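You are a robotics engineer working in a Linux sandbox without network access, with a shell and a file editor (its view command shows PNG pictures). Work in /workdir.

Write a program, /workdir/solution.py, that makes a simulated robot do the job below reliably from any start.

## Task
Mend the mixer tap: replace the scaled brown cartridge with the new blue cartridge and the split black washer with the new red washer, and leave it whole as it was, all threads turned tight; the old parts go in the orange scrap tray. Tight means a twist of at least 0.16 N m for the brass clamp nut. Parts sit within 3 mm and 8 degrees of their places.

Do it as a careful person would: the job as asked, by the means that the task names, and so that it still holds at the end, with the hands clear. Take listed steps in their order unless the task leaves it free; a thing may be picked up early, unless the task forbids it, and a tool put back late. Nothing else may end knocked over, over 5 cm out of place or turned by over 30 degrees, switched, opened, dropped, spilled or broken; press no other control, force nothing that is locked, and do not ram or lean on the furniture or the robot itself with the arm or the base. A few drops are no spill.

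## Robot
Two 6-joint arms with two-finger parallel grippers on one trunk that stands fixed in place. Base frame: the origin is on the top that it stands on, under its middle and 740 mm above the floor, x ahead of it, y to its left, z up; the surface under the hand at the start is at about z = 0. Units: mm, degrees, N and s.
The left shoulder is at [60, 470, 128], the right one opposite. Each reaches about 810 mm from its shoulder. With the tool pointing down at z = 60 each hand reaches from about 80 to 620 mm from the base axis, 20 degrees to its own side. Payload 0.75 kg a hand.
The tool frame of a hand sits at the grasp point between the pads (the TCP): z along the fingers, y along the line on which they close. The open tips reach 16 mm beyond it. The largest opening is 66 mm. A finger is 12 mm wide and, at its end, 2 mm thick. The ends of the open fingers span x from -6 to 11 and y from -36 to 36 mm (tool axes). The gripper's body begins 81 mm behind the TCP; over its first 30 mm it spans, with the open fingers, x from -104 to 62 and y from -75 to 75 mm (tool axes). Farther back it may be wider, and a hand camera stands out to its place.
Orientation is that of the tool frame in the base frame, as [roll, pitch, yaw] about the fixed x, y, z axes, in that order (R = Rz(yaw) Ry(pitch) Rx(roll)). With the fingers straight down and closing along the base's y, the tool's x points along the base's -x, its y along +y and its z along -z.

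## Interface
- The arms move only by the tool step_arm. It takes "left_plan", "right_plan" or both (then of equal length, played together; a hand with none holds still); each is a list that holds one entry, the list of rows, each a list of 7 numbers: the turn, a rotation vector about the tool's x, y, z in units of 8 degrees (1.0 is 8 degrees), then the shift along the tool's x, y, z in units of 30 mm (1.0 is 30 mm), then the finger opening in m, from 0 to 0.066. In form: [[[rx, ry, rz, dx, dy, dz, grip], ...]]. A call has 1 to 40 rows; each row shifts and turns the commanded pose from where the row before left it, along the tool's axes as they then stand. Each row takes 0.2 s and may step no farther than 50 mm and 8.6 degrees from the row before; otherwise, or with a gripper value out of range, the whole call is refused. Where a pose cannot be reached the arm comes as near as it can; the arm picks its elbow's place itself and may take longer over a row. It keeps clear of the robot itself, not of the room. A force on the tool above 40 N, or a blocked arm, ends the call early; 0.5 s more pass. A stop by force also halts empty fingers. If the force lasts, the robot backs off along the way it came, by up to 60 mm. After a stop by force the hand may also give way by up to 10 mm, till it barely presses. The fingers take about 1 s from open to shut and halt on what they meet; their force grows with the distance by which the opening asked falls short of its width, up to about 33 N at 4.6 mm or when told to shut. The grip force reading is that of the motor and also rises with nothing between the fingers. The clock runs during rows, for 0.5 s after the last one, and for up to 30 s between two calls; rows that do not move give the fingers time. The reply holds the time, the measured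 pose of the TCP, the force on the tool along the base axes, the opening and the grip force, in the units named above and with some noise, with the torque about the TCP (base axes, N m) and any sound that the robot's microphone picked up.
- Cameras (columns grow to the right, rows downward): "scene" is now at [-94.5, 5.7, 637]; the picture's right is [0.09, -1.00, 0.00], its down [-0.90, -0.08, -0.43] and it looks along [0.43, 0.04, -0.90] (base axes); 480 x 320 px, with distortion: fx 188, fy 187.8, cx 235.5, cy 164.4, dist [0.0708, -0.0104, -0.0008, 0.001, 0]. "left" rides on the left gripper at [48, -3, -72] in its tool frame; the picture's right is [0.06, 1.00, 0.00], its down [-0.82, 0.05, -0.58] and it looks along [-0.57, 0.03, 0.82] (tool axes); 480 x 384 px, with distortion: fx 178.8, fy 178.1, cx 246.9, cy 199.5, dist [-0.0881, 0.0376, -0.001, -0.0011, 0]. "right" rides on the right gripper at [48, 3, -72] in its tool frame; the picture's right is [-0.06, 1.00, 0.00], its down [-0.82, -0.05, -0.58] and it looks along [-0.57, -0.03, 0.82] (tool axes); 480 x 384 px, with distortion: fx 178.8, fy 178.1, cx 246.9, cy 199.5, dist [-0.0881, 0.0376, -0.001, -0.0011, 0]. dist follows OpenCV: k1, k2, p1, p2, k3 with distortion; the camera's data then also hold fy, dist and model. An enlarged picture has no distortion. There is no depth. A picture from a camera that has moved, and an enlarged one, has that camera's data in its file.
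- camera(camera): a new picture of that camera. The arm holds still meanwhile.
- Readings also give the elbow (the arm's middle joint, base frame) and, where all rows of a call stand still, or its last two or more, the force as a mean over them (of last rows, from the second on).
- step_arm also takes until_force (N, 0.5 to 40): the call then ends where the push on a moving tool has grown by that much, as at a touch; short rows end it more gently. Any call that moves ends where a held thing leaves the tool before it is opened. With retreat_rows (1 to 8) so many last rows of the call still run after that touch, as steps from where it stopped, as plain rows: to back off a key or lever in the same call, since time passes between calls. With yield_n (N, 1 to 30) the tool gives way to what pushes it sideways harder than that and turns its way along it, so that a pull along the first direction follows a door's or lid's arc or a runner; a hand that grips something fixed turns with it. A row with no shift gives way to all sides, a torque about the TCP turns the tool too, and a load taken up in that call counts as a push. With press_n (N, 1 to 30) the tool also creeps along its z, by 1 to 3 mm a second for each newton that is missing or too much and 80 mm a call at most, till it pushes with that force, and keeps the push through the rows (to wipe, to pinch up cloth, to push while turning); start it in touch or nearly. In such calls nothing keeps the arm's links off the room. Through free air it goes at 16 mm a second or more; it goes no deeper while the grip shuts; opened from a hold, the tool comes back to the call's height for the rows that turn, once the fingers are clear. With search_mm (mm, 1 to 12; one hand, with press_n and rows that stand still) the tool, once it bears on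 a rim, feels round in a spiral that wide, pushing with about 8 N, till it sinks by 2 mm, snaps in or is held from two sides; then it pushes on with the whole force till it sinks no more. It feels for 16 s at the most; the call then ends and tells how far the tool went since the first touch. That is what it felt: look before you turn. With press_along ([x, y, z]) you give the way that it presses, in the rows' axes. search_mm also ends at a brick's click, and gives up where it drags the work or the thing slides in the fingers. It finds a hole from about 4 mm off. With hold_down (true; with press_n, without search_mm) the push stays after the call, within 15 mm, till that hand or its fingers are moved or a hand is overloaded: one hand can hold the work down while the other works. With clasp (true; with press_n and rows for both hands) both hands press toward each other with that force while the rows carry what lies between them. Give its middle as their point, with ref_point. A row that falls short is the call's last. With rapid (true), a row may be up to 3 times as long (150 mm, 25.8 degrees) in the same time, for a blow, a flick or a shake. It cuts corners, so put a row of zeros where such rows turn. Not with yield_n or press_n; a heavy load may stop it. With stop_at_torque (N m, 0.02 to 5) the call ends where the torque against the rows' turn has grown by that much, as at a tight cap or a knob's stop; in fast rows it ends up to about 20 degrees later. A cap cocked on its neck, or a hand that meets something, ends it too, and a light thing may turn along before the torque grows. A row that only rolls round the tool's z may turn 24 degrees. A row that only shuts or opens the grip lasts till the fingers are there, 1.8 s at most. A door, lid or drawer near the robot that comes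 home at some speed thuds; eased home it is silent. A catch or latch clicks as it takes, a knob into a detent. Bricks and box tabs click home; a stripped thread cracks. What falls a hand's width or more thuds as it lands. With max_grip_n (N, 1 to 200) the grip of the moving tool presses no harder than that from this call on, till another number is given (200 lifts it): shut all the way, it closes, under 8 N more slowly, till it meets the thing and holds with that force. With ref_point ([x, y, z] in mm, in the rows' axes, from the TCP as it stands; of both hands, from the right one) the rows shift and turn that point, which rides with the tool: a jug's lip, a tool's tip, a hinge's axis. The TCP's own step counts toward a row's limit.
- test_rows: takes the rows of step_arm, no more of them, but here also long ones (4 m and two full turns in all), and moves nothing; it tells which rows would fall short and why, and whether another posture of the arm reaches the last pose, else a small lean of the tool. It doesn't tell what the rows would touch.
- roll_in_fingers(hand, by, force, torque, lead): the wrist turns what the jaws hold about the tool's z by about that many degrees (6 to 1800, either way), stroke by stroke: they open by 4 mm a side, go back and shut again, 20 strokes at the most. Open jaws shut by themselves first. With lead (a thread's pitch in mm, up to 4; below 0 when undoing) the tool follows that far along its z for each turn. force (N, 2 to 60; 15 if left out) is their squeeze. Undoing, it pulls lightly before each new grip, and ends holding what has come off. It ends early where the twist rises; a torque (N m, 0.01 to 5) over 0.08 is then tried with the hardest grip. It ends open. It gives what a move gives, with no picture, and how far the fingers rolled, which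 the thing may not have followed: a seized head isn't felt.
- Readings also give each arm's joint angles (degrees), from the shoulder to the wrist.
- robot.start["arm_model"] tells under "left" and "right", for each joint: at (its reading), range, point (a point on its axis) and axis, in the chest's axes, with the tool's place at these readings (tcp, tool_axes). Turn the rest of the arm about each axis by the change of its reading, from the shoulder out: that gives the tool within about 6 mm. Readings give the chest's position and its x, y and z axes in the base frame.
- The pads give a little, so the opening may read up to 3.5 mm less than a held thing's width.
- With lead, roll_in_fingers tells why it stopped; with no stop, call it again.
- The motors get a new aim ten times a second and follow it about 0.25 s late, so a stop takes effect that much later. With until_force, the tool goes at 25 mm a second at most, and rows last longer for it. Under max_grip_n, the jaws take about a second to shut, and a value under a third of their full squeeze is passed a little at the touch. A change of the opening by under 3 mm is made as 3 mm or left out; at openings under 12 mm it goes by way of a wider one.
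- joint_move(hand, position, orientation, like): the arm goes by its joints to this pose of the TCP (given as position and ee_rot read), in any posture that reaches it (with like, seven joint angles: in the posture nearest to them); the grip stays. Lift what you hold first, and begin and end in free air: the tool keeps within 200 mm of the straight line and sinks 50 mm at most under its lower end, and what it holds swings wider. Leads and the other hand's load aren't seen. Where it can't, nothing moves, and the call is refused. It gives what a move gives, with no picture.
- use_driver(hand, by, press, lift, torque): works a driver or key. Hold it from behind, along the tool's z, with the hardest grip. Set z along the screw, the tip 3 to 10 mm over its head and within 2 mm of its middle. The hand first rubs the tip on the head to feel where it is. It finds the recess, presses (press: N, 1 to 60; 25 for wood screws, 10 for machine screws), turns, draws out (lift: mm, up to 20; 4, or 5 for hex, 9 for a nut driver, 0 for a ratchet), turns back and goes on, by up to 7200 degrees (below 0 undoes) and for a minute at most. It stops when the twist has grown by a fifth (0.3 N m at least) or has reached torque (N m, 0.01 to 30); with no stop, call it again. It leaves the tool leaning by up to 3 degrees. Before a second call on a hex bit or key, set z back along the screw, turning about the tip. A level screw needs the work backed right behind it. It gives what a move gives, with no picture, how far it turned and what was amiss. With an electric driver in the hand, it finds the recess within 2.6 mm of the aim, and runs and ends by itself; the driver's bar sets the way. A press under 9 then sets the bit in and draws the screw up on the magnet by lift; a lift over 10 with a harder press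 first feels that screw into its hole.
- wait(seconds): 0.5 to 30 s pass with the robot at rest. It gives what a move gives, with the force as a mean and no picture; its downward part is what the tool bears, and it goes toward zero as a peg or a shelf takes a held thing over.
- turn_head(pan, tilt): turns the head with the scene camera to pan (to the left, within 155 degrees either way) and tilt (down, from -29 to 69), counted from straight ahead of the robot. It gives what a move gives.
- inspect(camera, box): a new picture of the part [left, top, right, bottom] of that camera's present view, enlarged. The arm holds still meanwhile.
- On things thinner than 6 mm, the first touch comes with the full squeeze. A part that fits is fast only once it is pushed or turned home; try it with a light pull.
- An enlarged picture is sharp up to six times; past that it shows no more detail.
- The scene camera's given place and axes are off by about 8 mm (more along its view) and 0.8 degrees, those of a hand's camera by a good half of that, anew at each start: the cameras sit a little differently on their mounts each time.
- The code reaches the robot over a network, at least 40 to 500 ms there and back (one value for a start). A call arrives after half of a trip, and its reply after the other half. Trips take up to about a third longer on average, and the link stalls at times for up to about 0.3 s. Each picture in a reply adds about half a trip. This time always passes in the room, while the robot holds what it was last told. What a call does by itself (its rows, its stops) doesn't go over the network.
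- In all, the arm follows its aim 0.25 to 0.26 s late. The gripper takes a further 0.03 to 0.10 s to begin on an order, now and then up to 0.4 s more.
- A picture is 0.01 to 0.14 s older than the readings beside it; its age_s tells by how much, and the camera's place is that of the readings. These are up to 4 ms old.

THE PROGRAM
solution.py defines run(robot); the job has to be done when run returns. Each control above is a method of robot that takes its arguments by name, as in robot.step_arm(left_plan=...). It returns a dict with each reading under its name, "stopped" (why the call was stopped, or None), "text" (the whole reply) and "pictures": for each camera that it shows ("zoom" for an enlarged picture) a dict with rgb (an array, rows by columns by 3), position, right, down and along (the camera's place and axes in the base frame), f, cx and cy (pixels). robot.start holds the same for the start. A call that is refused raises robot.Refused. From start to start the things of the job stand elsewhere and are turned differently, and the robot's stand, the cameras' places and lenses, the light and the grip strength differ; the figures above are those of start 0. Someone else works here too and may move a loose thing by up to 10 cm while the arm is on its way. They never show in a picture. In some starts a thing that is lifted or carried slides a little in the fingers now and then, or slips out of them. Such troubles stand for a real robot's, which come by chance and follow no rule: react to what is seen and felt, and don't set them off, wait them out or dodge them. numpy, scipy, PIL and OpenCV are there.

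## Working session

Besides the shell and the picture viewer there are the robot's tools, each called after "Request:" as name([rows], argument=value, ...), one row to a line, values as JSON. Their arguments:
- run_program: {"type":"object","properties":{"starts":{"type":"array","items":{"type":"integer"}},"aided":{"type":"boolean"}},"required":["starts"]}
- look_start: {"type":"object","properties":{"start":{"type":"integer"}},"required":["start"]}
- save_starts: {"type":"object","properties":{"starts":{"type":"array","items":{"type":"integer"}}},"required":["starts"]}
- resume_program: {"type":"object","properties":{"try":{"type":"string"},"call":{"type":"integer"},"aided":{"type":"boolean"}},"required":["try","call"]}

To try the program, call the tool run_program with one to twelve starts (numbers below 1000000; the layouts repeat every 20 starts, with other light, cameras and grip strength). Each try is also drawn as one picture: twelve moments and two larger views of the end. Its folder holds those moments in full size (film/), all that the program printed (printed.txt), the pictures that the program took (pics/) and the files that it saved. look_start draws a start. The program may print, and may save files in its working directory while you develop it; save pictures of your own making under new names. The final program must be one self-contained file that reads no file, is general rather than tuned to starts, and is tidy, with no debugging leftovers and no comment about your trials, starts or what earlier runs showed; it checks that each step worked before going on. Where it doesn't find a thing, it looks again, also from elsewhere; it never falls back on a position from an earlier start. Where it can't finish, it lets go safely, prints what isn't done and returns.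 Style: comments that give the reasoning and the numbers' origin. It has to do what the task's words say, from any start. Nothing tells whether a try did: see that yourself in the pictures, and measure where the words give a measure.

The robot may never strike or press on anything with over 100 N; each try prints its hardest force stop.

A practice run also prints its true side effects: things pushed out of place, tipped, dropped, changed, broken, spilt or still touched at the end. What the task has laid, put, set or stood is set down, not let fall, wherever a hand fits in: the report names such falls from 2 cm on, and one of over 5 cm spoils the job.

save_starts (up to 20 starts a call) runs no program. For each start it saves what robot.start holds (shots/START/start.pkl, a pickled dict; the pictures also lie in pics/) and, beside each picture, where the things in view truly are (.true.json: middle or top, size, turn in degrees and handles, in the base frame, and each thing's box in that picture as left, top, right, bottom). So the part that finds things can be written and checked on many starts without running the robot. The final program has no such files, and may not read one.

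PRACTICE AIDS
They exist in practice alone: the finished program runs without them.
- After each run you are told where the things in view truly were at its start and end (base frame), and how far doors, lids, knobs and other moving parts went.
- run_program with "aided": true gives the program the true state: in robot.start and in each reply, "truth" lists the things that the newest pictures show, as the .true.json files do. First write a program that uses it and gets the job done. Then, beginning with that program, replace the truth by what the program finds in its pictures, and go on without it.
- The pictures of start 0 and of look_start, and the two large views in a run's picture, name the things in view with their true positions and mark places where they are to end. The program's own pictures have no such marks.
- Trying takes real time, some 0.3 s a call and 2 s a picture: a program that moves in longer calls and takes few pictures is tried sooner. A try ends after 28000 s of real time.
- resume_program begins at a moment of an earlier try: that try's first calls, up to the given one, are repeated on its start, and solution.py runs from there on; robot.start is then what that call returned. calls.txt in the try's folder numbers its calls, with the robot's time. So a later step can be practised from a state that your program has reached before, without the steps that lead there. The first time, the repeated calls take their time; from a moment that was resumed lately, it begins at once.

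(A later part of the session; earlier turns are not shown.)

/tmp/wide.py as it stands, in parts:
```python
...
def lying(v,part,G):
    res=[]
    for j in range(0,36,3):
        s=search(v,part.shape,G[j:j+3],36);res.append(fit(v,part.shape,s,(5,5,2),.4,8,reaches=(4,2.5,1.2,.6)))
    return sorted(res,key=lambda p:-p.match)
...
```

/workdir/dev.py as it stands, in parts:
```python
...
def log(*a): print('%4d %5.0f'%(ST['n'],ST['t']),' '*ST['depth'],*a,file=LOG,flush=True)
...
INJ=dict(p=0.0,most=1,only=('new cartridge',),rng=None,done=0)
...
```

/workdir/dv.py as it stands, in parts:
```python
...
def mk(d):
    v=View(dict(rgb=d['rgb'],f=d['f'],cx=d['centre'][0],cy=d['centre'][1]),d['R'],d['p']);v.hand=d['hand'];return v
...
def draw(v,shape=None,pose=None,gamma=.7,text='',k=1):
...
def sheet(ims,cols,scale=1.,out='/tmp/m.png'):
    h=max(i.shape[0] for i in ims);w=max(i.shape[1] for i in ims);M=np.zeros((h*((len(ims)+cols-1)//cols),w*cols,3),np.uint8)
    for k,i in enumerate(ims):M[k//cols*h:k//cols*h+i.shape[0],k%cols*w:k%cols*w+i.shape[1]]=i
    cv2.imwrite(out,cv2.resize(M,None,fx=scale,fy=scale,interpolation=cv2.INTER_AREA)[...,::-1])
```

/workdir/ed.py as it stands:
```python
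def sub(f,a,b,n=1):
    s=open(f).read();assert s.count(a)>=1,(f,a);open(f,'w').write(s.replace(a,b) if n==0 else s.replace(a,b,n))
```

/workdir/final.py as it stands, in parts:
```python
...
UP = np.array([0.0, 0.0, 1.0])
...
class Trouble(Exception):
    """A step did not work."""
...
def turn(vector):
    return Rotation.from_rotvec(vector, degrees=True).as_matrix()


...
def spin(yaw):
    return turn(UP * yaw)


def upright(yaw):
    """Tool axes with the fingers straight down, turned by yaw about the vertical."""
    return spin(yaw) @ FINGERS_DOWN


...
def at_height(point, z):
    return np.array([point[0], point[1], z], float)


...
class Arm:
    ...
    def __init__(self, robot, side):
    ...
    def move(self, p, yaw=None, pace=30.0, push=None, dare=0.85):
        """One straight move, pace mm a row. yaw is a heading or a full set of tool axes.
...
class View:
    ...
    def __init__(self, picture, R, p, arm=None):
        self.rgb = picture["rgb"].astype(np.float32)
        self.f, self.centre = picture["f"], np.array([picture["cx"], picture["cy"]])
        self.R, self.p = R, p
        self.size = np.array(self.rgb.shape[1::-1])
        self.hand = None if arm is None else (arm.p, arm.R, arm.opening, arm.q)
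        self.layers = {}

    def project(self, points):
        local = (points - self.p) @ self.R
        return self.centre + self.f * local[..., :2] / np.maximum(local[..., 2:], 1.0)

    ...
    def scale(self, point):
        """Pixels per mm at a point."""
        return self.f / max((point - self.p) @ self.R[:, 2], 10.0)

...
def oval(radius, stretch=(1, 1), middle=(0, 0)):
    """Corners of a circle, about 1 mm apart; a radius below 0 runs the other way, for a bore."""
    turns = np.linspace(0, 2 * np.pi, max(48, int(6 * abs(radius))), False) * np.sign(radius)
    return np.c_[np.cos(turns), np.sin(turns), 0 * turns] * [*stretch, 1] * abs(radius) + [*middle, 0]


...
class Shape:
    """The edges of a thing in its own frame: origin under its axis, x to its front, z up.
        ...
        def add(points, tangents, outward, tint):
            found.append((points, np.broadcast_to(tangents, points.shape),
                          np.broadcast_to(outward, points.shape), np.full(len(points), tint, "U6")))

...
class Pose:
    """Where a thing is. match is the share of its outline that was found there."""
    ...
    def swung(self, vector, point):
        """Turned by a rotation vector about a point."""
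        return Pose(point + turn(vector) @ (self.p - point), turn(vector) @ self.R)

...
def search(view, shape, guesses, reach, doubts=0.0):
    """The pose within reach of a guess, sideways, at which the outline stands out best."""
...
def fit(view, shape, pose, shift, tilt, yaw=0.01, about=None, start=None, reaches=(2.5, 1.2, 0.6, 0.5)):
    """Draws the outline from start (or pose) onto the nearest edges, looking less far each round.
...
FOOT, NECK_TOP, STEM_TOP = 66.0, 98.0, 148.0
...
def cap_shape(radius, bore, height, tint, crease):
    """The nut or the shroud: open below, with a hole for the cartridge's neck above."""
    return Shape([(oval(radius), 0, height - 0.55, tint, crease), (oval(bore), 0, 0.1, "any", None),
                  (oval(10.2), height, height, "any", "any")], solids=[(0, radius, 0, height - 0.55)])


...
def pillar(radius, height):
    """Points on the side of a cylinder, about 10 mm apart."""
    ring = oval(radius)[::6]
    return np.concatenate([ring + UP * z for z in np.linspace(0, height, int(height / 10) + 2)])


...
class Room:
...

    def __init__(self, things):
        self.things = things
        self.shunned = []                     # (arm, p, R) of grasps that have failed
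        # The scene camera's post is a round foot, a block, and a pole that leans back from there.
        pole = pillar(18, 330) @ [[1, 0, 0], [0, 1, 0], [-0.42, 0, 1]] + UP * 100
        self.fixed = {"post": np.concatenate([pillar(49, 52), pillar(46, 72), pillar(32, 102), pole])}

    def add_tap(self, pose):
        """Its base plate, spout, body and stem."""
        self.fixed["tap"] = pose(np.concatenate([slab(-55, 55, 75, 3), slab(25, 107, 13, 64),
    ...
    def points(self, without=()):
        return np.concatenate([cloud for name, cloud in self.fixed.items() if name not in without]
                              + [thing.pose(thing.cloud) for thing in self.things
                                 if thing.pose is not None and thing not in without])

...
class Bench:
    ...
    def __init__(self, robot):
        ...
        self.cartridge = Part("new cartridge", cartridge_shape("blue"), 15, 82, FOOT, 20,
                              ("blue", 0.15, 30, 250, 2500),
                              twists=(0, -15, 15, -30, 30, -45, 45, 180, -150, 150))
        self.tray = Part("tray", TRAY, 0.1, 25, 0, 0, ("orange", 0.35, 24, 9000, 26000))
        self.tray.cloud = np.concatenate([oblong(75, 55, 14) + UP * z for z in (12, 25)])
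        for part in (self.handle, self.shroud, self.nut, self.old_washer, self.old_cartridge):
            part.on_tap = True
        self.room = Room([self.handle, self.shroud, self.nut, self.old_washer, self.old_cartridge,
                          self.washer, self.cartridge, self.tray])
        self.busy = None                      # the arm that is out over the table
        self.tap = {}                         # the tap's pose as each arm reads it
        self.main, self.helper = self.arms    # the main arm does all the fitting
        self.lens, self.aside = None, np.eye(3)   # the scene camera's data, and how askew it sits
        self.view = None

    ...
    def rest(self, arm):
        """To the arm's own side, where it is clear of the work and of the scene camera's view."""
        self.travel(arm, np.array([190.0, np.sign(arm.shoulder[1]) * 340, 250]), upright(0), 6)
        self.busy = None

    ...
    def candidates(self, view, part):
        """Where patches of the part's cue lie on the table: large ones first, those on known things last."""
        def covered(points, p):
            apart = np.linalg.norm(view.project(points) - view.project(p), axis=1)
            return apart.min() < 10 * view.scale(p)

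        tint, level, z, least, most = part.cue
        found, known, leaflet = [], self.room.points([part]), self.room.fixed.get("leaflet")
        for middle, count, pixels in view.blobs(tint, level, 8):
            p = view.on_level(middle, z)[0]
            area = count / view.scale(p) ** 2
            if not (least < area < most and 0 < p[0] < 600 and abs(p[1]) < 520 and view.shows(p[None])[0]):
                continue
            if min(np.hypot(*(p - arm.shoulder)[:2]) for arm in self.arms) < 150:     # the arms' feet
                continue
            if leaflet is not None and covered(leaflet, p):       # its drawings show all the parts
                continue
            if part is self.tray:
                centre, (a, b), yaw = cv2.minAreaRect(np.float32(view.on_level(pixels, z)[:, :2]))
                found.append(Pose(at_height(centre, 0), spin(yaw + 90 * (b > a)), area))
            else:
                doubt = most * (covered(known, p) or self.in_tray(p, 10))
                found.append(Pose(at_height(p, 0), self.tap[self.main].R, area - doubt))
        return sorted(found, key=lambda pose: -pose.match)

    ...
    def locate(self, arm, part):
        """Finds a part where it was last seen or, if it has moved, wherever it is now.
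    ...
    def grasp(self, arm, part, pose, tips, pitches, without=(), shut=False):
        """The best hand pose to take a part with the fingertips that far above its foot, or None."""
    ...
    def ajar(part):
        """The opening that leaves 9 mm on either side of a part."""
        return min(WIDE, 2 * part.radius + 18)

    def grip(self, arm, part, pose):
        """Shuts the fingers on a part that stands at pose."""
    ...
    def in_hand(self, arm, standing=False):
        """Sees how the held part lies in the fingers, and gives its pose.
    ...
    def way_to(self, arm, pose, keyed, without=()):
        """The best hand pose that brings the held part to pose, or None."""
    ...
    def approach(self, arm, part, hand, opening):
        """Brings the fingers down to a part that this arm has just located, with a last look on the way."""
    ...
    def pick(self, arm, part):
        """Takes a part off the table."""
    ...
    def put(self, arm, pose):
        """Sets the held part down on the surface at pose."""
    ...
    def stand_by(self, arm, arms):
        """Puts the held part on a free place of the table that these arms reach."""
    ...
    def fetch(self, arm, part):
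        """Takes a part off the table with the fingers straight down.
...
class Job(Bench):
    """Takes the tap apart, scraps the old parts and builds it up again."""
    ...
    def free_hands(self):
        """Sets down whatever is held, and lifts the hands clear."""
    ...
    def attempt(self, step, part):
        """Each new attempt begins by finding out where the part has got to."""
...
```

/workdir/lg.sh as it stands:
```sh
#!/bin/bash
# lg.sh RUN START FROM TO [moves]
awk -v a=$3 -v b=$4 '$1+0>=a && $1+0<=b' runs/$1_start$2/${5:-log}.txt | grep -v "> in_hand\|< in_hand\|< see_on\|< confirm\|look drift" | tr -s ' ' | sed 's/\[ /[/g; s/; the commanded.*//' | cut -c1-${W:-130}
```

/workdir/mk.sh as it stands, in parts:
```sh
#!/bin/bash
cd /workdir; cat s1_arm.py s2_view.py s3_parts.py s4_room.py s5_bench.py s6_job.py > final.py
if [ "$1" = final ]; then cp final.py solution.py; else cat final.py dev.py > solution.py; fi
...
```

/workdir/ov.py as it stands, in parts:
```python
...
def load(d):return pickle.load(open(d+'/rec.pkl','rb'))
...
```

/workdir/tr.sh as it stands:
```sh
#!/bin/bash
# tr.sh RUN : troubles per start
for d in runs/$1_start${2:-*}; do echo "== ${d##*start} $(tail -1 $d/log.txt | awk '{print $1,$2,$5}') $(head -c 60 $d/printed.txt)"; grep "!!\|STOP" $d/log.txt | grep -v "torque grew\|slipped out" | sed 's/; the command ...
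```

View /tmp/m.png

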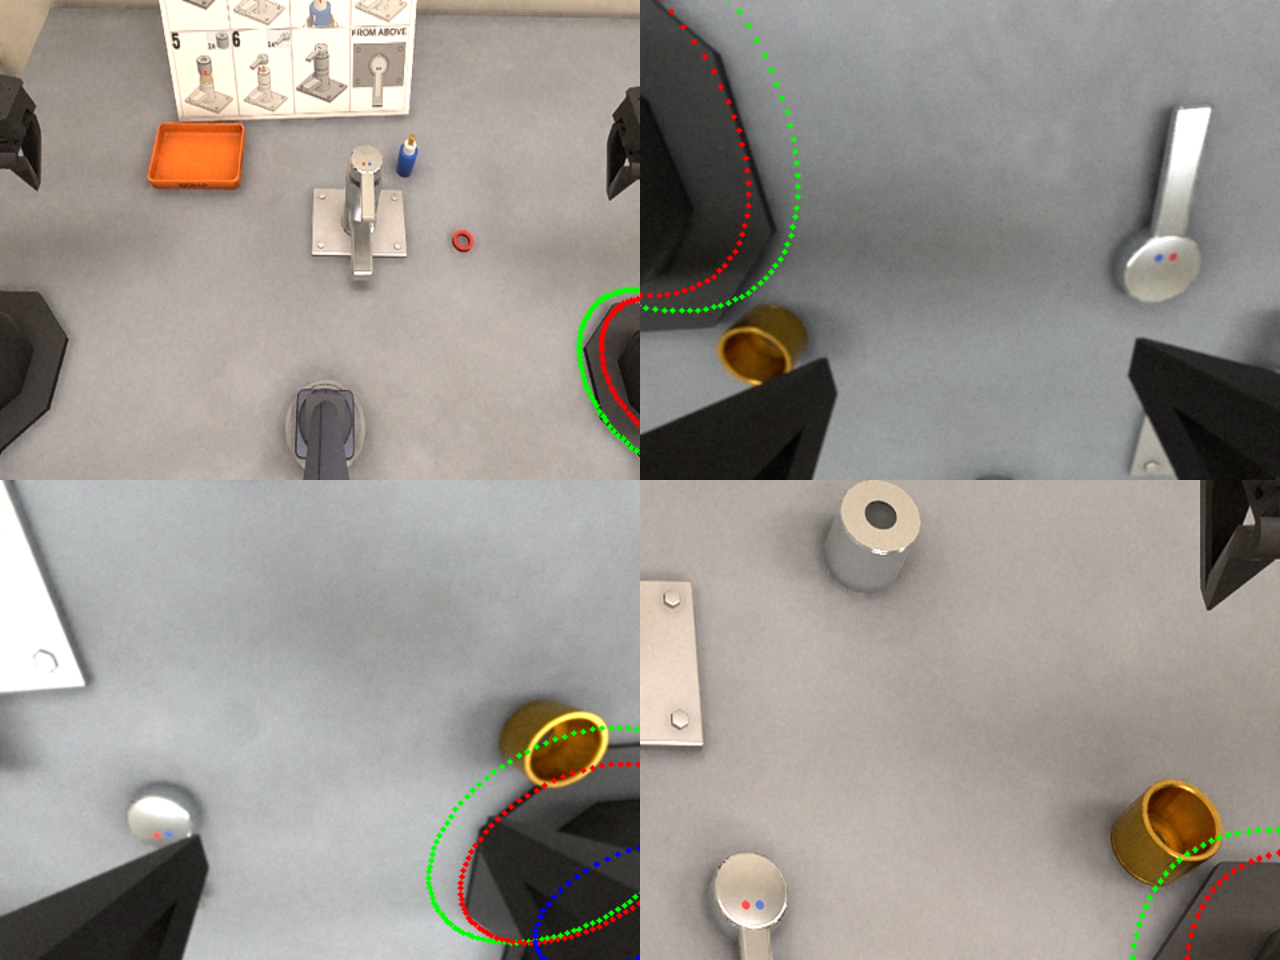

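```bash
cd /workdir && python3 - <<'E'
from ed import sub
f='s5_bench.py'
sub(f,'''                          self.washer, self.cartridge, self.tray])''','''                          self.washer, self.cartridge, self.tray], self.arms)''')
sub(f,'''for arm in self.arms) < 150:     # the arms' feet''','''for arm in self.arms) < 110:     # the arms' feet''')
f='s4_room.py'
sub(f,'''    def __init__(self, things):''','''    def __init__(self, things, arms):''')
sub(f,'''pillar(32, 102), pole])}
''','''pillar(32, 102), pole])}
        for arm in arms:                      # each stands on a plate, with a turret up to its shoulder
            self.fixed[arm.side] = np.r_[pillar(106, 15), pillar(72, 175)] + at_height(arm.shoulder, 0)
''')
E
./mk.sh; awk 'length>110' final.py
cat > dev3.py <<'E'


def foot_test(self):
    self.attempt(self.survey,None)
    rng=INJ['rng'];arm=self.arms[0]
    self.attempt(self.park,self.handle)
    self.attempt(self.park,self.shroud)
    for part,lie in((self.washer,0),(self.shroud,180),(self.cartridge,90)):
        try:
            self.attempt(lambda p:self.fetch(arm,p),part)
            if lie:
                self.stand_by(arm,[arm]);self.locate(arm,part)
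                hand=None
                for pit in(-44,-42,-40):hand=hand or self.grasp(arm,part,part.pose,part.tips+(8 if lie==180 else 0),(pit,))
                self.approach(arm,part,hand,self.ajar(part));self.grip(arm,part,part.pose);part.pose=None;self.in_hand(arm,True);arm.move(arm.p+UP*30)
            def place(R0,near):
                for k in range(300):
                    a=np.radians(rng.uniform(10,110));d=rng.uniform(135,150) if near else rng.uniform(250,400)
                    c=at_height(arm.shoulder,0)+d*np.array([np.cos(a),np.sin(a),0])
                    R=spin(rng.uniform(-180,180))@R0
                    pose=Pose(c-R@part.middle,R);pose.p[2]-=pose(part.cloud)[:,2].min()
                    if cKDTree(self.room.points([part])).query(pose(part.cloud))[0].min()<(4 if near else 50):continue
                    if self.way_to(arm,pose,True):self.put(arm,pose);return pose
                raise Trouble('no test place')
            if lie==0:pose=place(np.eye(3),True)
            else:pose=place(upright(0)@turn([0,41,0])@part.held.R,lie==90)
            if lie==180:
                part.sure=False;self.locate(arm,part);lying=part.pose
                flipped=lying.swung(UP*180,lying(part.middle));part.pose=flipped
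                self.pick(arm,part)
                pose=place(np.eye(3),True)
            log('!! FOOT set',part.name,np.hypot(*(pose(part.middle)-arm.shoulder)[:2]));part.sure=False;part.pose=Pose([170,-260,0])
            self.attempt(lambda p:self.fetch(arm,p),part)
            log('!! FOOT fetched')
            self.stand_by(arm,[arm])
        except Trouble as e:
            log('!! FOOT fail',e);self.free_hands();part.sure=False
    self.rest(arm)
Job.run=foot_test
E
cat final.py dev.py dev3.py > solution.py; python3 -m py_compile solution.py
```

```text
(no output)
```

Request:
run_program(starts=[0,3,11,13,17,19], aided=true)

```text
start 0: the program ran to its end; ended at 506 s after 415 calls; force stops 0; side effects: none; picture: runs/056_start0/film.png
truly, at the start (base frame, mm): new blue cartridge middle [202.0, -143.0, 41.0], turned 46.0 degrees; new red washer middle [108.0, -177.0, 4.0], turned 168.0 degrees; chrome shroud middle [230.0, 0.0, 108.0], turned -90.0 degrees; mixer handle middle [199.0, 0.0, 145.0], turned -90.0 degrees; scrap tray top [151.0, 247.0, 4.0], turned -124.0 degrees; leaflet middle [530.0, -131.0, 133.0], turned -79.0 degrees; orange scrap tray middle [151.0, 247.0, 13.0], turned -124.0 degrees
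truly, at the end (base frame, mm): new blue cartridge middle [309.0, -144.0, 41.0], turned -89.0 degrees; new red washer middle [94.0, -135.0, 4.0], turned 78.0 degrees; brass clamp nut middle [230.0, 0.0, 108.0], turned -90.0 degrees; chrome shroud middle [52.0, -239.0, 22.0], turned -88.0 degrees; mixer handle middle [229.0, -235.0, 11.0], turned -90.0 degrees; scaled brown cartridge middle [229.0, 0.0, 107.0], turned -90.0 degrees; scrap tray top [151.0, 247.0, 4.0], turned -124.0 degrees; orange scrap tray middle [151.0, 247.0, 13.0], turned -124.0 degrees; leaflet middle [530.0, -131.0, 133.0], turned -79.0 degrees

start 3: the program ran to its end; ended at 758 s after 673 calls; force stops 0; side effects: none; picture: runs/056_start3/film.png
truly, at the start (base frame, mm): new blue cartridge middle [299.0, -272.0, 41.0], turned -156.0 degrees; new red washer middle [184.0, -147.0, 4.0], turned 82.0 degrees; chrome shroud middle [330.0, -50.0, 108.0], turned -90.0 degrees; mixer handle middle [299.0, -50.0, 145.0], turned -90.0 degrees; scrap tray top [185.0, 193.0, 4.0], turned -94.0 degrees; orange scrap tray middle [185.0, 193.0, 13.0], turned -94.0 degrees; leaflet middle [622.0, -69.0, 133.0], turned -78.0 degrees
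truly, at the end (base frame, mm): new blue cartridge middle [332.0, -204.0, 41.0], turned -89.0 degrees; new red washer middle [194.0, -145.0, 4.0], turned 120.0 degrees; brass clamp nut middle [330.0, -50.0, 108.0], turned -90.0 degrees; chrome shroud middle [394.0, -210.0, 26.0], turned -99.0 degrees; mixer handle middle [153.0, -255.0, 11.0], turned -90.0 degrees; scaled brown cartridge middle [328.0, -50.0, 107.0], turned -90.0 degrees; scrap tray top [185.0, 193.0, 4.0], turned -94.0 degrees; orange scrap tray middle [185.0, 193.0, 13.0], turned -94.0 degrees

start 11: the program ran to its end; ended at 517 s after 456 calls; force stops 0; side effects: none; picture: runs/056_start11/film.png
truly, at the start (base frame, mm): new blue cartridge middle [377.0, -132.0, 41.0], turned 72.0 degrees; new red washer middle [252.0, -215.0, 4.0], turned 10.0 degrees; chrome shroud middle [280.0, -50.0, 108.0], turned -90.0 degrees; mixer handle middle [249.0, -50.0, 145.0], turned -90.0 degrees; scrap tray top [386.0, 223.0, 4.0], turned -89.0 degrees; orange scrap tray middle [386.0, 223.0, 13.0], turned -89.0 degrees; leaflet middle [568.0, 68.0, 133.0], turned -86.0 degrees
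truly, at the end (base frame, mm):

start 13: the program ran to its end; ended at 551 s after 436 calls; force stops 0; side effects: none; picture: runs/056_start13/film.png
truly, at the start (base frame, mm): new blue cartridge middle [150.0, -126.0, 41.0], turned -114.0 degrees; new red washer middle [180.0, -229.0, 4.0], turned 1.0 degrees; chrome shroud middle [280.0, -50.0, 108.0], turned -90.0 degrees; mixer handle middle [249.0, -50.0, 145.0], turned -90.0 degrees; scrap tray top [327.0, 245.0, 4.0], turned -94.0 degrees; leaflet middle [554.0, -162.0, 133.0], turned -104.0 degrees; orange scrap tray middle [327.0, 245.0, 13.0], turned -94.0 degrees
truly, at the end (base frame, mm): new blue cartridge middle [138.0, -133.0, 41.0], turned -106.0 degrees; new red washer middle [179.0, -220.0, 4.0], turned -104.0 degrees; brass clamp nut middle [280.0, -50.0, 108.0], turned -90.0 degrees; chrome shroud middle [286.0, -223.0, 26.0], turned 105.0 degrees; mixer handle middle [38.0, -202.0, 11.0], turned -89.0 degrees; scaled brown cartridge middle [278.0, -50.0, 107.0], turned -90.0 degrees; scrap tray top [327.0, 245.0, 4.0], turned -94.0 degrees; orange scrap tray middle [327.0, 245.0, 13.0], turned -94.0 degrees; leaflet middle [554.0, -162.0, 133.0], turned -104.0 degrees

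start 17: the program ran to its end; ended at 1022 s after 1016 calls; force stops 0; side effects: none; picture: runs/056_start17/film.png
truly, at the start (base frame, mm): new blue cartridge middle [154.0, -67.0, 41.0], turned -80.0 degrees; new red washer middle [170.0, -262.0, 4.0], turned 0.0 degrees; chrome shroud middle [280.0, 0.0, 108.0], turned -90.0 degrees; mixer handle middle [249.0, 0.0, 145.0], turned -90.0 degrees; scrap tray top [335.0, 186.0, 4.0], turned -126.0 degrees; orange scrap tray middle [335.0, 186.0, 13.0], turned -126.0 degrees; leaflet middle [577.0, 83.0, 133.0], turned -91.0 degrees
truly, at the end (base frame, mm): new blue cartridge middle [372.0, -181.0, 41.0], turned -87.0 degrees; new red washer middle [106.0, -141.0, 4.0], turned 134.0 degrees; brass clamp nut middle [280.0, 0.0, 108.0], turned -90.0 degrees; chrome shroud middle [342.0, -340.0, 26.0], turned 75.0 degrees; mixer handle middle [242.0, -162.0, 11.0], turned -90.0 degrees; scaled brown cartridge middle [279.0, 0.0, 107.0], turned -90.0 degrees; scrap tray top [328.0, 194.0, 4.0], turned -129.0 degrees; orange scrap tray middle [328.0, 194.0, 13.0], turned -129.0 degrees

start 19: the program ran to its end; ended at 694 s after 588 calls; force stops 0; side effects: none; picture: runs/056_start19/film.png
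truly, at the start (base frame, mm): new blue cartridge middle [264.0, -272.0, 41.0], turned 30.0 degrees; new red washer middle [133.0, -232.0, 4.0], turned -43.0 degrees; chrome shroud middle [280.0, -100.0, 108.0], turned -90.0 degrees; mixer handle middle [249.0, -100.0, 145.0], turned -90.0 degrees; scrap tray top [205.0, 215.0, 4.0], turned -111.0 degrees; leaflet middle [533.0, -76.0, 133.0], turned -71.0 degrees; orange scrap tray middle [205.0, 215.0, 13.0], turned -111.0 degrees
truly, at the end (base frame, mm): new blue cartridge middle [261.0, -264.0, 41.0], turned -74.0 degrees; new red washer middle [153.0, -226.0, 4.0], turned 33.0 degrees; brass clamp nut middle [280.0, -100.0, 108.0], turned -90.0 degrees; chrome shroud middle [363.0, -291.0, 22.0], turned 90.0 degrees; mixer handle middle [54.0, -145.0, 11.0], turned -90.0 degrees; scaled brown cartridge middle [279.0, -100.0, 107.0], turned -90.0 degrees; scrap tray top [205.0, 215.0, 4.0], turned -111.0 degrees; orange scrap tray middle [205.0, 215.0, 13.0], turned -111.0 degrees
```

```bash
cd /workdir && W=130 ./tr.sh 056
```

```text
== 0 415 506 468 
117 !! FOOT set new washer 139.4931312717091
142 !! FOOT fetched
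199 !! put the hand cannot bring the shroud to its place
280 !! FOOT set new cartridge 144.66705019799798
330 !! approach the hand does not get to the new cartridge
398 !! FOOT fetched
== 11 456 517 505 
117 !! FOOT set new washer 136.43082678152047
133 !! approach the new washer has gone from under the hand
156 !! FOOT fetched
246 !! in_hand Unclear it is not clear how the shroud lies in the fingers
329 !! FOOT set new cartridge 142.31635290920218
441 !! FOOT fetched
== 13 436 551 548 
114 !! FOOT set new washer 145.48177430914282
130 !! approach the new washer has gone from under the hand
153 !! FOOT fetched
253 !! in_hand Unclear it is not clear how the shroud lies in the fingers
259 !! in_hand Unclear it is not clear how the shroud lies in the fingers
351 !! FOOT set new cartridge 147.26248492587982
420 !! FOOT fetched
== 17 1016 1022 1090 
120 !! FOOT set new washer 141.91529277399547
175 !! FOOT fetched
283 !! FOOT set shroud 147.10440754432435
437 !! pick the fingers did not close on the shroud
609 !! pick the fingers did not close on the shroud
782 !! locate the shroud is not in sight
842 !! approach the shroud has gone from under the hand
859 !! approach the shroud has gone from under the hand
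935 !! FOOT set new cartridge 145.9739089034097
1000 !! FOOT fetched
== 19 588 694 695 
117 !! FOOT set new washer 146.84664311801296
176 !! FOOT fetched
285 !! FOOT set shroud 143.8346380266508
334 !! approach the hand does not get to the shroud
427 !! FOOT fetched
508 !! FOOT set new cartridge 142.05317473223
572 !! FOOT fetched
== 3 673 758 757 
121 !! FOOT set new washer 148.03409923464193
145 !! FOOT fetched
256 !! FOOT set shroud 138.8174970674374
299 !! approach the hand does not get to the shroud
333 !! approach the hand does not get to the shroud
398 !! pick the fingers did not close on the shroud
457 !! approach the shroud has gone from under the hand
533 !! locate the shroud is not in sight
592 !! FOOT set new cartridge 149.80451302884893
657 !! FOOT fetched
```

```bash
cd /workdir && ./lg.sh 056 17 283 445 | grep -v "fit#.* m0\.[0-2]\|push 0\|T \(new\|mixer\|orange\|scrap\|leaf\|brass\|scaled\)" | cut -c1-115 | head -120
```

```text
 283 323 !! FOOT set shroud 147.10440754432435
 283 323 > fetch r shroud
 283 323 > locate r shroud
 283 323 > confirm r shroud P[170.0 -260.0 0.0] y0 t0.0 m0.00
 303 341 > confirm l shroud P[365.0 482.0 0.0] y180 t0.0 m2705.06
 308 344 > confirm r shroud P[373.4 -492.0 0.0] y180 t0.0 m2608.58
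 315 351 > confirm l shroud P[393.9 470.4 0.0] y180 t0.0 m1964.53
 321 358 > confirm r shroud P[198.9 -351.8 0.0] y180 t0.0 m1397.15
 327 365 fit#159 s0.66 P[185.8 -351.7 -9.2] y180 t0.6 m0.57 d [0.0 -1.5 -9.2] rot [-0.5 -0.3 -0.0]
 328 365 fit#160 s0.79 P[185.1 -351.2 43.2] y118 t179.6 m0.58 d [-0.7 -1.1 -1.3] rot [-0.2 -0.3 -6.0]
 331 368 fit#163 s0.67 P[182.5 -352.6 43.5] y178 t179.8 m0.51 d [-2.7 -1.3 0.3] rot [0.2 0.1 0.2]
 331 368 < locate r
 331 368 > pick r shroud
 331 368 > approach r shroud ([181.0 -346.6 30.9] R-75) 66.00
 335 374 fit#164 s0.82 P[178.3 -359.2 37.3] y180 t179.5 m0.45 d [-4.2 -6.6 -6.2] rot [-0.0 -0.2 -0.1]
 340 378 fit#165 s0.50 P[179.0 -358.8 39.6] y-166 t179.6 m0.75 d [0.8 0.4 2.2] rot [-0.0 0.9 -0.0]
 341 380 shut r 50.8 at [176.1 -353.0 24.4] yaw -75
 342 380 T chrome shroud [189.0, -357.0, 22.0] y 53.0 t 180 [0.0, 45.0]
 342 380 fit#166 s0.45 P[178.0 -358.9 39.6] y-131 t180.0 m0.64 d [0.4 0.4 2.3] rot [0.0 0.5 -0.0]
 343 381 > stand_by r (r r)
 343 381 > put r P[401.5 -205.7 25.5] y96 t90.0 m0.00
 344 381 T chrome shroud [189.0, -358.0, 53.0] y 53.0 t 180 [30.0, 75.0]
 344 381 fit#167 s0.64 P[178.4 -362.2 69.5] y123 t178.3 m0.73 d [1.3 -2.5 -0.7] rot [1.0 1.4 -1.3]
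 347 388 T chrome shroud [381.0, -201.0, 188.0] y 75.0 t 90 [153.0, 224.0]
 347 388 fit#168 s0.73 P[402.5 -206.4 191.5] y95 t90.0 m0.65 d [0.5 -0.4 0.0] rot [0.3 -0.8 -0.3]
 356 399 > locate r shroud
 356 399 > confirm r shroud P[399.9 -205.8 25.4] y96 t89.7 m0.65
 359 402 T chrome shroud [376.0, -207.0, 26.0] y 75.0 t 90 [-10.0, 62.0]
 359 402 fit#169 s0.65 P[399.8 -203.8 24.3] y164 t89.9 m0.38 d [1.8 2.0 -1.2] rot [0.0 0.1 -1.0]
 362 402 fit#172 s0.44 P[401.4 -204.0 20.8] y165 t90.0 m0.33 d [1.6 -0.2 -3.6] rot [-0.0 -0.1 0.2]
 362 402 fit#173 s0.33 P[401.5 -204.2 18.8] y165 t90.0 m0.34 d [0.1 -0.2 -2.0] rot [-0.0 -0.0 -0.1]
 364 404 > confirm r shroud P[276.0 -162.2 0.0] y180 t0.0 m1040.60
 366 405 fit#177 s0.53 P[236.2 -165.8 25.6] y92 t89.9 m0.40 d [-3.5 1.4 0.1] rot [0.1 0.0 1.7]
 366 405 fit#183 s0.54 P[233.4 -152.6 25.2] y-90 t90.2 m0.38 d [1.4 -2.8 -0.3] rot [0.2 0.0 -10.2]
 369 405 fit#188 s0.50 P[230.1 -166.0 27.7] y90 t90.3 m0.40 d [-6.0 -0.1 2.1] rot [-0.4 -0.0 -1.6]
 369 405 fit#189 s0.40 P[229.7 -166.0 29.5] y90 t90.6 m0.43 d [-0.5 -0.0 1.7] rot [-0.3 0.0 -0.0]
 371 413 > confirm r shroud P[377.4 -208.6 0.0] y180 t0.0 m2398.02
 373 418 fit#190 s0.60 P[356.7 -191.5 25.3] y-15 t89.8 m0.34 d [3.1 3.6 -0.2] rot [-0.1 -0.2 -5.1]
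 373 418 fit#192 s0.70 P[373.3 -221.7 23.0] y75 t90.2 m0.51 d [1.6 0.1 -2.5] rot [-0.2 0.1 4.9]
 373 418 fit#193 s0.68 P[373.3 -221.7 23.1] y75 t90.2 m0.50 d [-0.3 -0.8 -2.4] rot [-0.2 0.1 -5.0]
 373 418 fit#195 s0.62 P[396.6 -212.9 21.4] y164 t90.3 m0.61 d [2.1 1.3 -4.1] rot [-0.1 -0.2 4.4]
 373 418 fit#196 s0.66 P[399.2 -202.9 24.4] y165 t90.2 m0.42 d [1.7 -0.0 -1.1] rot [-0.0 -0.2 -4.6]
 373 418 fit#198 s0.60 P[384.8 -179.3 22.3] y-105 t89.9 m0.43 d [-0.2 0.7 -3.2] rot [-0.1 0.0 5.0]
 373 418 fit#199 s0.61 P[384.8 -179.3 22.3] y-105 t89.9 m0.44 d [3.6 -0.3 -3.2] rot [-0.1 0.0 -5.0]
 373 418 fit#201 s0.59 P[356.8 -191.7 25.4] y-15 t89.9 m0.40 d [-1.6 -0.3 -0.1] rot [-0.0 -0.1 5.2]
 376 418 fit#204 s0.49 P[397.7 -212.7 18.8] y166 t90.7 m0.35 d [1.1 0.2 -2.6] rot [-0.1 -0.4 1.1]
 376 418 fit#205 s0.35 P[398.1 -213.2 17.3] y165 t91.1 m0.39 d [0.4 -0.5 -1.5] rot [-0.1 -0.4 -0.5]
 386 422 > confirm r shroud P[367.0 -487.9 0.0] y180 t0.0 m2848.45
 391 426 > confirm l shroud P[365.7 478.5 0.0] y180 t0.0 m2748.43
 397 432 > confirm l shroud P[398.4 469.8 0.0] y180 t0.0 m2519.95
 402 435 > confirm l shroud P[316.1 169.7 0.0] y180 t0.0 m-1433.00
 404 440 fit#256 s0.70 P[312.1 124.7 25.7] y48 t90.0 m0.31 d [-1.2 -1.2 0.2] rot [-0.0 0.0 -2.3]
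 404 440 fit#258 s0.55 P[299.9 162.2 25.3] y144 t89.8 m0.34 d [2.0 1.9 -0.2] rot [0.1 0.1 14.1]
 404 440 fit#259 s0.61 P[301.8 160.7 26.5] y144 t89.9 m0.41 d [1.1 1.5 1.0] rot [0.1 0.1 4.1]
 404 440 fit#262 s0.64 P[338.2 158.1 26.1] y-125 t89.9 m0.44 d [0.2 1.9 0.6] rot [-0.1 0.0 4.9]
 404 440 fit#265 s0.68 P[266.2 186.5 26.5] y-36 t90.1 m0.48 d [-2.3 -1.4 1.0] rot [0.1 0.1 4.2]
 407 440 fit#268 s0.55 P[266.2 186.3 28.9] y-35 t90.3 m0.39 d [0.0 -0.2 2.4] rot [0.1 0.1 0.4]
 407 440 fit#269 s0.39 P[266.2 186.3 29.9] y-35 t90.5 m0.40 d [0.0 0.0 1.0] rot [0.1 0.1 -0.0]
 407 440 > confirm r shroud P[7.8 3.6 0.0] y180 t0.0 m-2131.97
 410 447 fit#272 s0.63 P[10.4 -30.8 25.4] y76 t90.0 m0.31 d [2.6 -0.1 -0.1] rot [-0.0 0.0 5.7]
 410 447 fit#273 s0.67 P[10.9 -30.2 25.4] y77 t90.1 m0.33 d [-0.7 -0.5 -0.1] rot [-0.0 0.0 -3.2]
 410 447 fit#274 s0.62 P[24.0 -7.8 25.1] y112 t90.0 m0.32 d [0.9 -0.1 -0.4] rot [0.0 0.0 1.8]
 413 447 > confirm l shroud P[328.7 142.6 0.0] y0 t0.0 m0.00
 417 456 fit#287 s0.60 P[307.5 128.4 25.3] y47 t89.9 m0.35 d [-0.4 -1.8 -0.2] rot [0.0 -0.0 6.9]
 417 456 fit#288 s0.69 P[313.3 120.6 26.3] y54 t89.1 m0.62 d [0.8 -3.1 0.8] rot [0.7 -0.5 4.3]
 417 456 fit#294 s0.64 P[339.3 156.6 26.3] y-126 t90.0 m0.57 d [0.1 0.7 0.8] rot [-0.0 0.0 4.3]
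 420 456 fit#300 s0.69 P[309.4 123.7 26.7] y54 t89.0 m0.64 d [-3.9 3.1 0.5] rot [0.1 -0.1 -0.2]
 420 456 fit#301 s0.64 P[309.4 123.7 26.9] y54 t89.0 m0.64 d [-0.0 0.0 0.1] rot [0.0 -0.0 0.0]
 425 461 fit#303 s0.41 P[317.5 123.9 28.8] y54 t89.1 m0.30 d [-0.4 0.1 0.8] rot [-0.0 0.0 -0.6]
 425 461 < locate l
 425 461 > locate l tray
 425 461 > confirm l tray P[329.9 181.4 0.0] y54 t0.0 m13846.15
 427 464 fit#304 s0.96 P[334.1 193.3 0.4] y54 t0.0 m0.88 d [4.2 11.9 0.4] rot [0.0 0.0 0.2]
 427 464 < locate l
 427 464 > pick l shroud
 427 464 > approach l shroud ([334.5 150.9 35.0] R46) 66.00
 431 469 fit#305 s0.43 P[320.9 122.4 29.1] y55 t89.1 m0.31 d [3.4 -1.5 0.3] rot [-0.0 0.0 0.8]
 435 473 fit#306 s0.39 P[321.8 127.4 31.0] y55 t89.1 m0.43 d [0.8 5.0 1.8] rot [-0.0 0.0 0.0]
 436 475 shut l 0.0 at [337.3 150.0 34.7] yaw 46
 437 477 !! pick Trouble the fingers did not close on the shroud
 437 477 !! fetch Trouble the fingers did not close on the shroud
 437 477 > free_hands
 439 481 > fetch r shroud
 439 481 > locate l shroud
 439 481 > confirm l shroud P[320.9 122.4 29.1] y55 t89.1 m0.31
 441 484 fit#307 s0.75 P[309.8 123.7 24.9] y54 t88.8 m0.67 d [0.4 -0.6 -0.6] rot [1.0 -0.7 -0.6]
 444 484 fit#310 s0.69 P[310.3 123.2 25.1] y54 t88.7 m0.65 d [0.5 -0.5 0.2] rot [0.1 -0.1 -0.1]
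 444 484 fit#311 s0.65 P[310.3 123.2 25.1] y54 t88.7 m0.65 d [0.0 -0.0 -0.0] rot [0.0 -0.0 -0.0]
```

```bash
cd /workdir && cat ov.py; python3 ov.py 056_start17 168,169,172,195,196,204,300,303,305 3
```

```text
# ov.py RUNDIR [filter|ids] : overlay sheet of recorded fits
from dv import *
def load(d):return pickle.load(open(d+'/rec.pkl','rb'))
def P(d):return Pose(d['p'],d['R'],d['match'])
def S(d):s=Shape();s.__dict__.update(d);return s
if __name__=='__main__':
    ims=[]
    for d in sorted(glob.glob('runs/'+sys.argv[1])):
        for k,r in enumerate(load(d)):
            a=sys.argv[2]
            if (a[0].isdigit() and any(int(x.split('-')[0])<=k<=int(x.split('-')[-1]) for x in a.split(','))) or (not a[0].isdigit() and __import__('re').search(a,r['path'])):
                ims.append(draw(mk(r['v']),S(r['shape']),P(r['pose']),text='%s #%d %.2f %s'%(d.split('start')[1],k,r['pose']['match'],r['path'].split('/')[-1][:22])))
    cols=int(sys.argv[3]) if len(sys.argv)>3 else 6
    print(len(ims));sheet(ims[:30],cols,min(1,3.9/cols))
9
```

View /tmp/m.png

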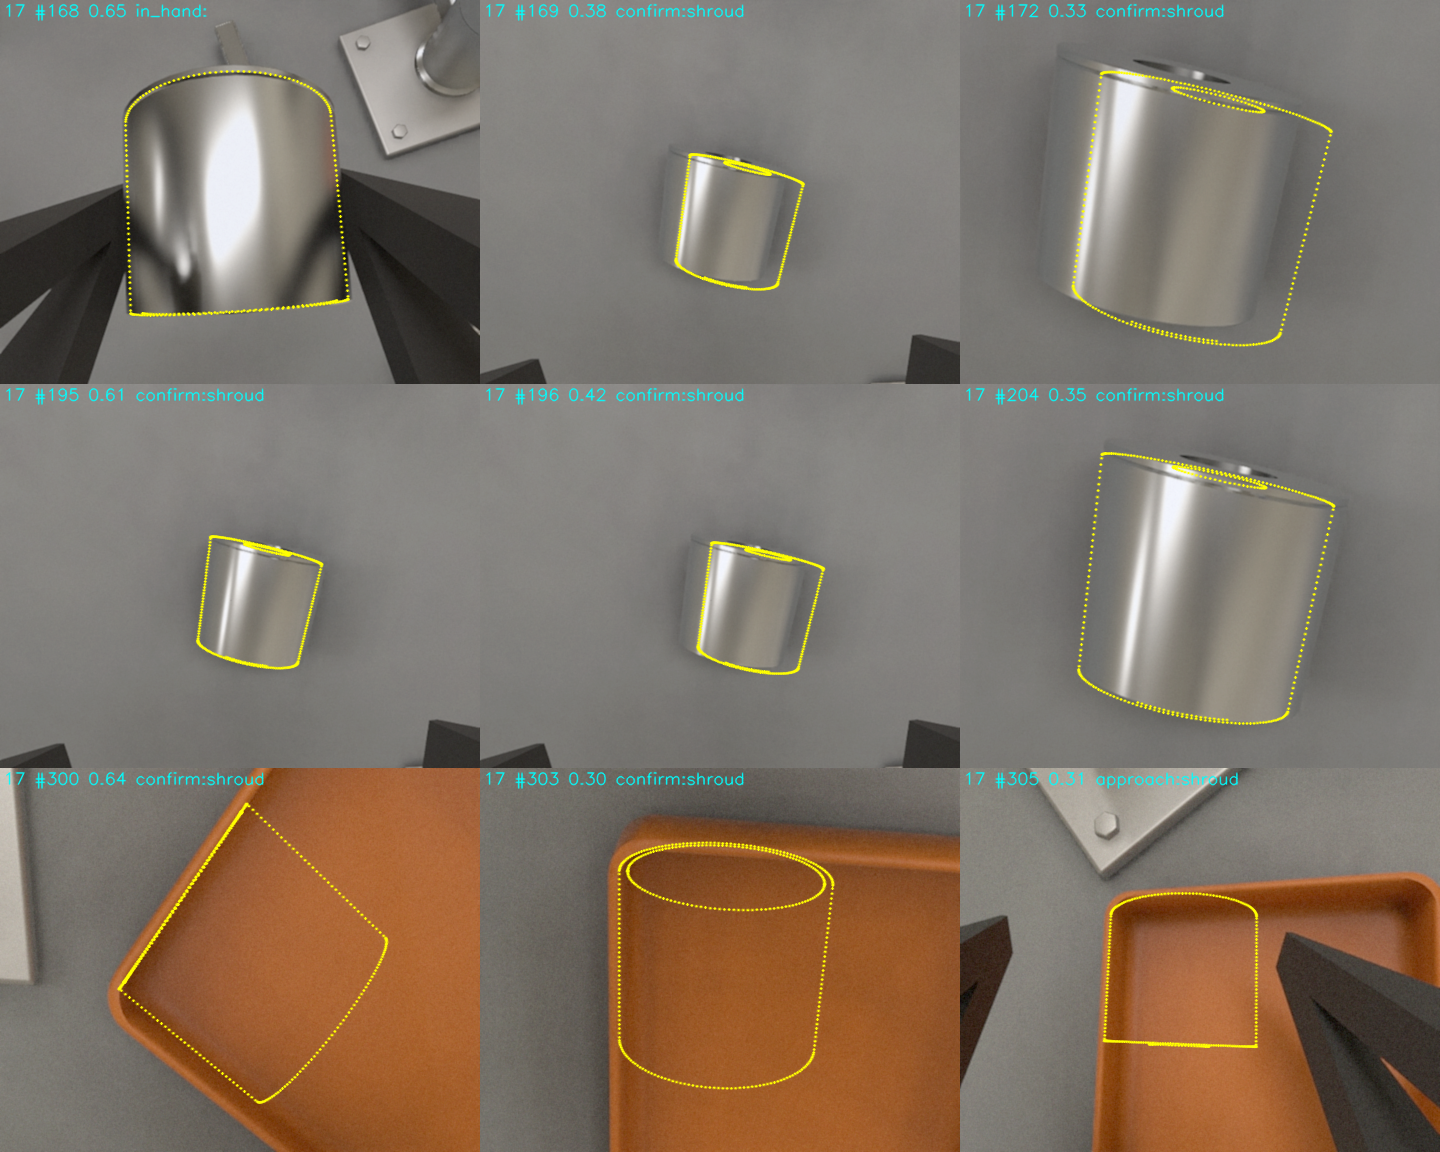

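```bash
cd /workdir && cat dv.py | head -40; cat > /tmp/l.py <<'E'
import sys;sys.path.insert(0,'/workdir')
from ov import *
n=0;keep=[]
for d in sorted(glob.glob('runs/*')):
    try:rec=load(d)
    except Exception:continue
    seen=set()
    for k,r in enumerate(rec):
        t=r.get('truth',{}).get('chrome shroud')
        if not t or not 60<t['tilt']<120 or t['centre'][2]>35 or 'shroud' not in r['path'].split('/')[-1] or 'in_hand' in r['path'] or r['n'] in seen:continue
        try:v=mk(r['v'])
        except Exception:continue
        c=np.array(t['centre']);px=v.project(c)
        if not((px>40)&(px<v.size-40)).all():continue
        seen.add(r['n']);keep.append((d[5:],k,r))
print(len(keep));import collections;print(collections.Counter(x[0] for x in keep))
pickle.dump(keep,open('/tmp/lying.pkl','wb'))
print(keep[0][2]['truth']['chrome shroud'])
E
python3 /tmp/l.py
```

```text
# offline helpers on top of the solution's sources
import glob,pickle,json,sys,os
exec(open('/workdir/s1_arm.py').read())
exec(open('/workdir/s2_view.py').read())
if os.path.exists('/workdir/s3_parts.py'):exec(open('/workdir/s3_parts.py').read())
np.set_printoptions(precision=2,suppress=True,linewidth=220,floatmode='fixed')
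def mk(d):
    v=View(dict(rgb=d['rgb'],f=d['f'],cx=d['centre'][0],cy=d['centre'][1]),d['R'],d['p']);v.hand=d['hand'];return v
def scene(p): return View(p,camera_axes(p),np.array(p['position'],float))
def draw(v,shape=None,pose=None,gamma=.7,text='',k=1):
    im=np.uint8(np.clip((v.rgb/255)**gamma*255,0,255))
    if k!=1:im=cv2.resize(im,None,fx=k,fy=k,interpolation=cv2.INTER_CUBIC)
    im=np.ascontiguousarray(im)
    if shape is not None:
        for s,p in zip(*((shape,pose) if isinstance(shape,list) else ([shape],[pose]))):
            _,px,n,t=visible_edges(v,s,p)
            for u,tt in zip(px,t):cv2.circle(im,tuple(np.round(((u+.5)*k-.5)*8).astype(int)),6,(255,255,0) if tt=='any' else (0,255,0),-1,cv2.LINE_AA,3)
    if text:cv2.putText(im,text,(3,16),0,.55,(0,255,255),1,cv2.LINE_AA)
    return im
def sheet(ims,cols,scale=1.,out='/tmp/m.png'):
    h=max(i.shape[0] for i in ims);w=max(i.shape[1] for i in ims);M=np.zeros((h*((len(ims)+cols-1)//cols),w*cols,3),np.uint8)
    for k,i in enumerate(ims):M[k//cols*h:k//cols*h+i.shape[0],k%cols*w:k%cols*w+i.shape[1]]=i
    cv2.imwrite(out,cv2.resize(M,None,fx=scale,fy=scale,interpolation=cv2.INTER_AREA)[...,::-1])
118
Counter({'044_start126': 33, '056_start3': 28, '056_start17': 16, '056_start19': 16, '056_start11': 8, '056_start13': 8, '044_start130': 5, '039_start22': 4})
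{'name': 'chrome shroud', 'centre': [246.0, -209.0, 26.0], 'size': [51.0, 51.0, 44.0], 'yaw': 60.0, 'tilt': 90, 'foot_top_z': [-1.0, 53.0]}
```

```bash
cd /workdir && cat > /tmp/l2.py <<'E'
import sys;sys.path.insert(0,'/workdir')
from ov import *
keep=pickle.load(open('/tmp/lying.pkl','rb'))
full=cap_shape(25.5,23.5,44.5,"any",None)
rims=Shape([(oval(25.5),0,0.1,"any","any"),(oval(25.3),44,44.1,"any","any"),(oval(10.2),44.5,44.5,"any","any")],solids=[(0,25.5,0,44)])
def best(v,shape,c):
    out=[]
    for way in range(0,360,30):
        sides=[spin(way+y)@turn([0,90,0]) for y in(-10,0,10)]
        poses=[Pose(c-R@(UP*22),R) for R in sides]
        out.append(fit(v,shape,search(v,shape,poses,30),(5,5,2),0.4,8,reaches=(4,2.5,1.2,0.6)))
    return max(out,key=lambda p:p.match)
sel=[x for x in keep if mk(x[2]['v']).scale(np.array(x[2]['truth']['chrome shroud']['centre']))<3.2]
sel=sel[::max(1,len(sel)//12)][:12];ims=[]
for d,k,r in sel:
    v=mk(r['v']);c=np.array(r['truth']['chrome shroud']['centre'])
    for shape in(full,rims):
        p=best(v,shape,c);im=draw(v,shape,p);u=v.project(c).astype(int);s=int(60*v.scale(c))
        im=cv2.resize(cv2.getRectSubPix(im,(2*s,2*s),tuple(map(float,u))),(240,240));cv2.putText(im,'%s#%d %.2f'%(d[9:],k,p.match),(3,16),0,.5,(0,255,255),1);ims.append(im)
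sheet(ims,6)
E
time python3 /tmp/l2.py
```

```text
real	0m24.235s
user	0m22.959s
sys	0m1.445s
```

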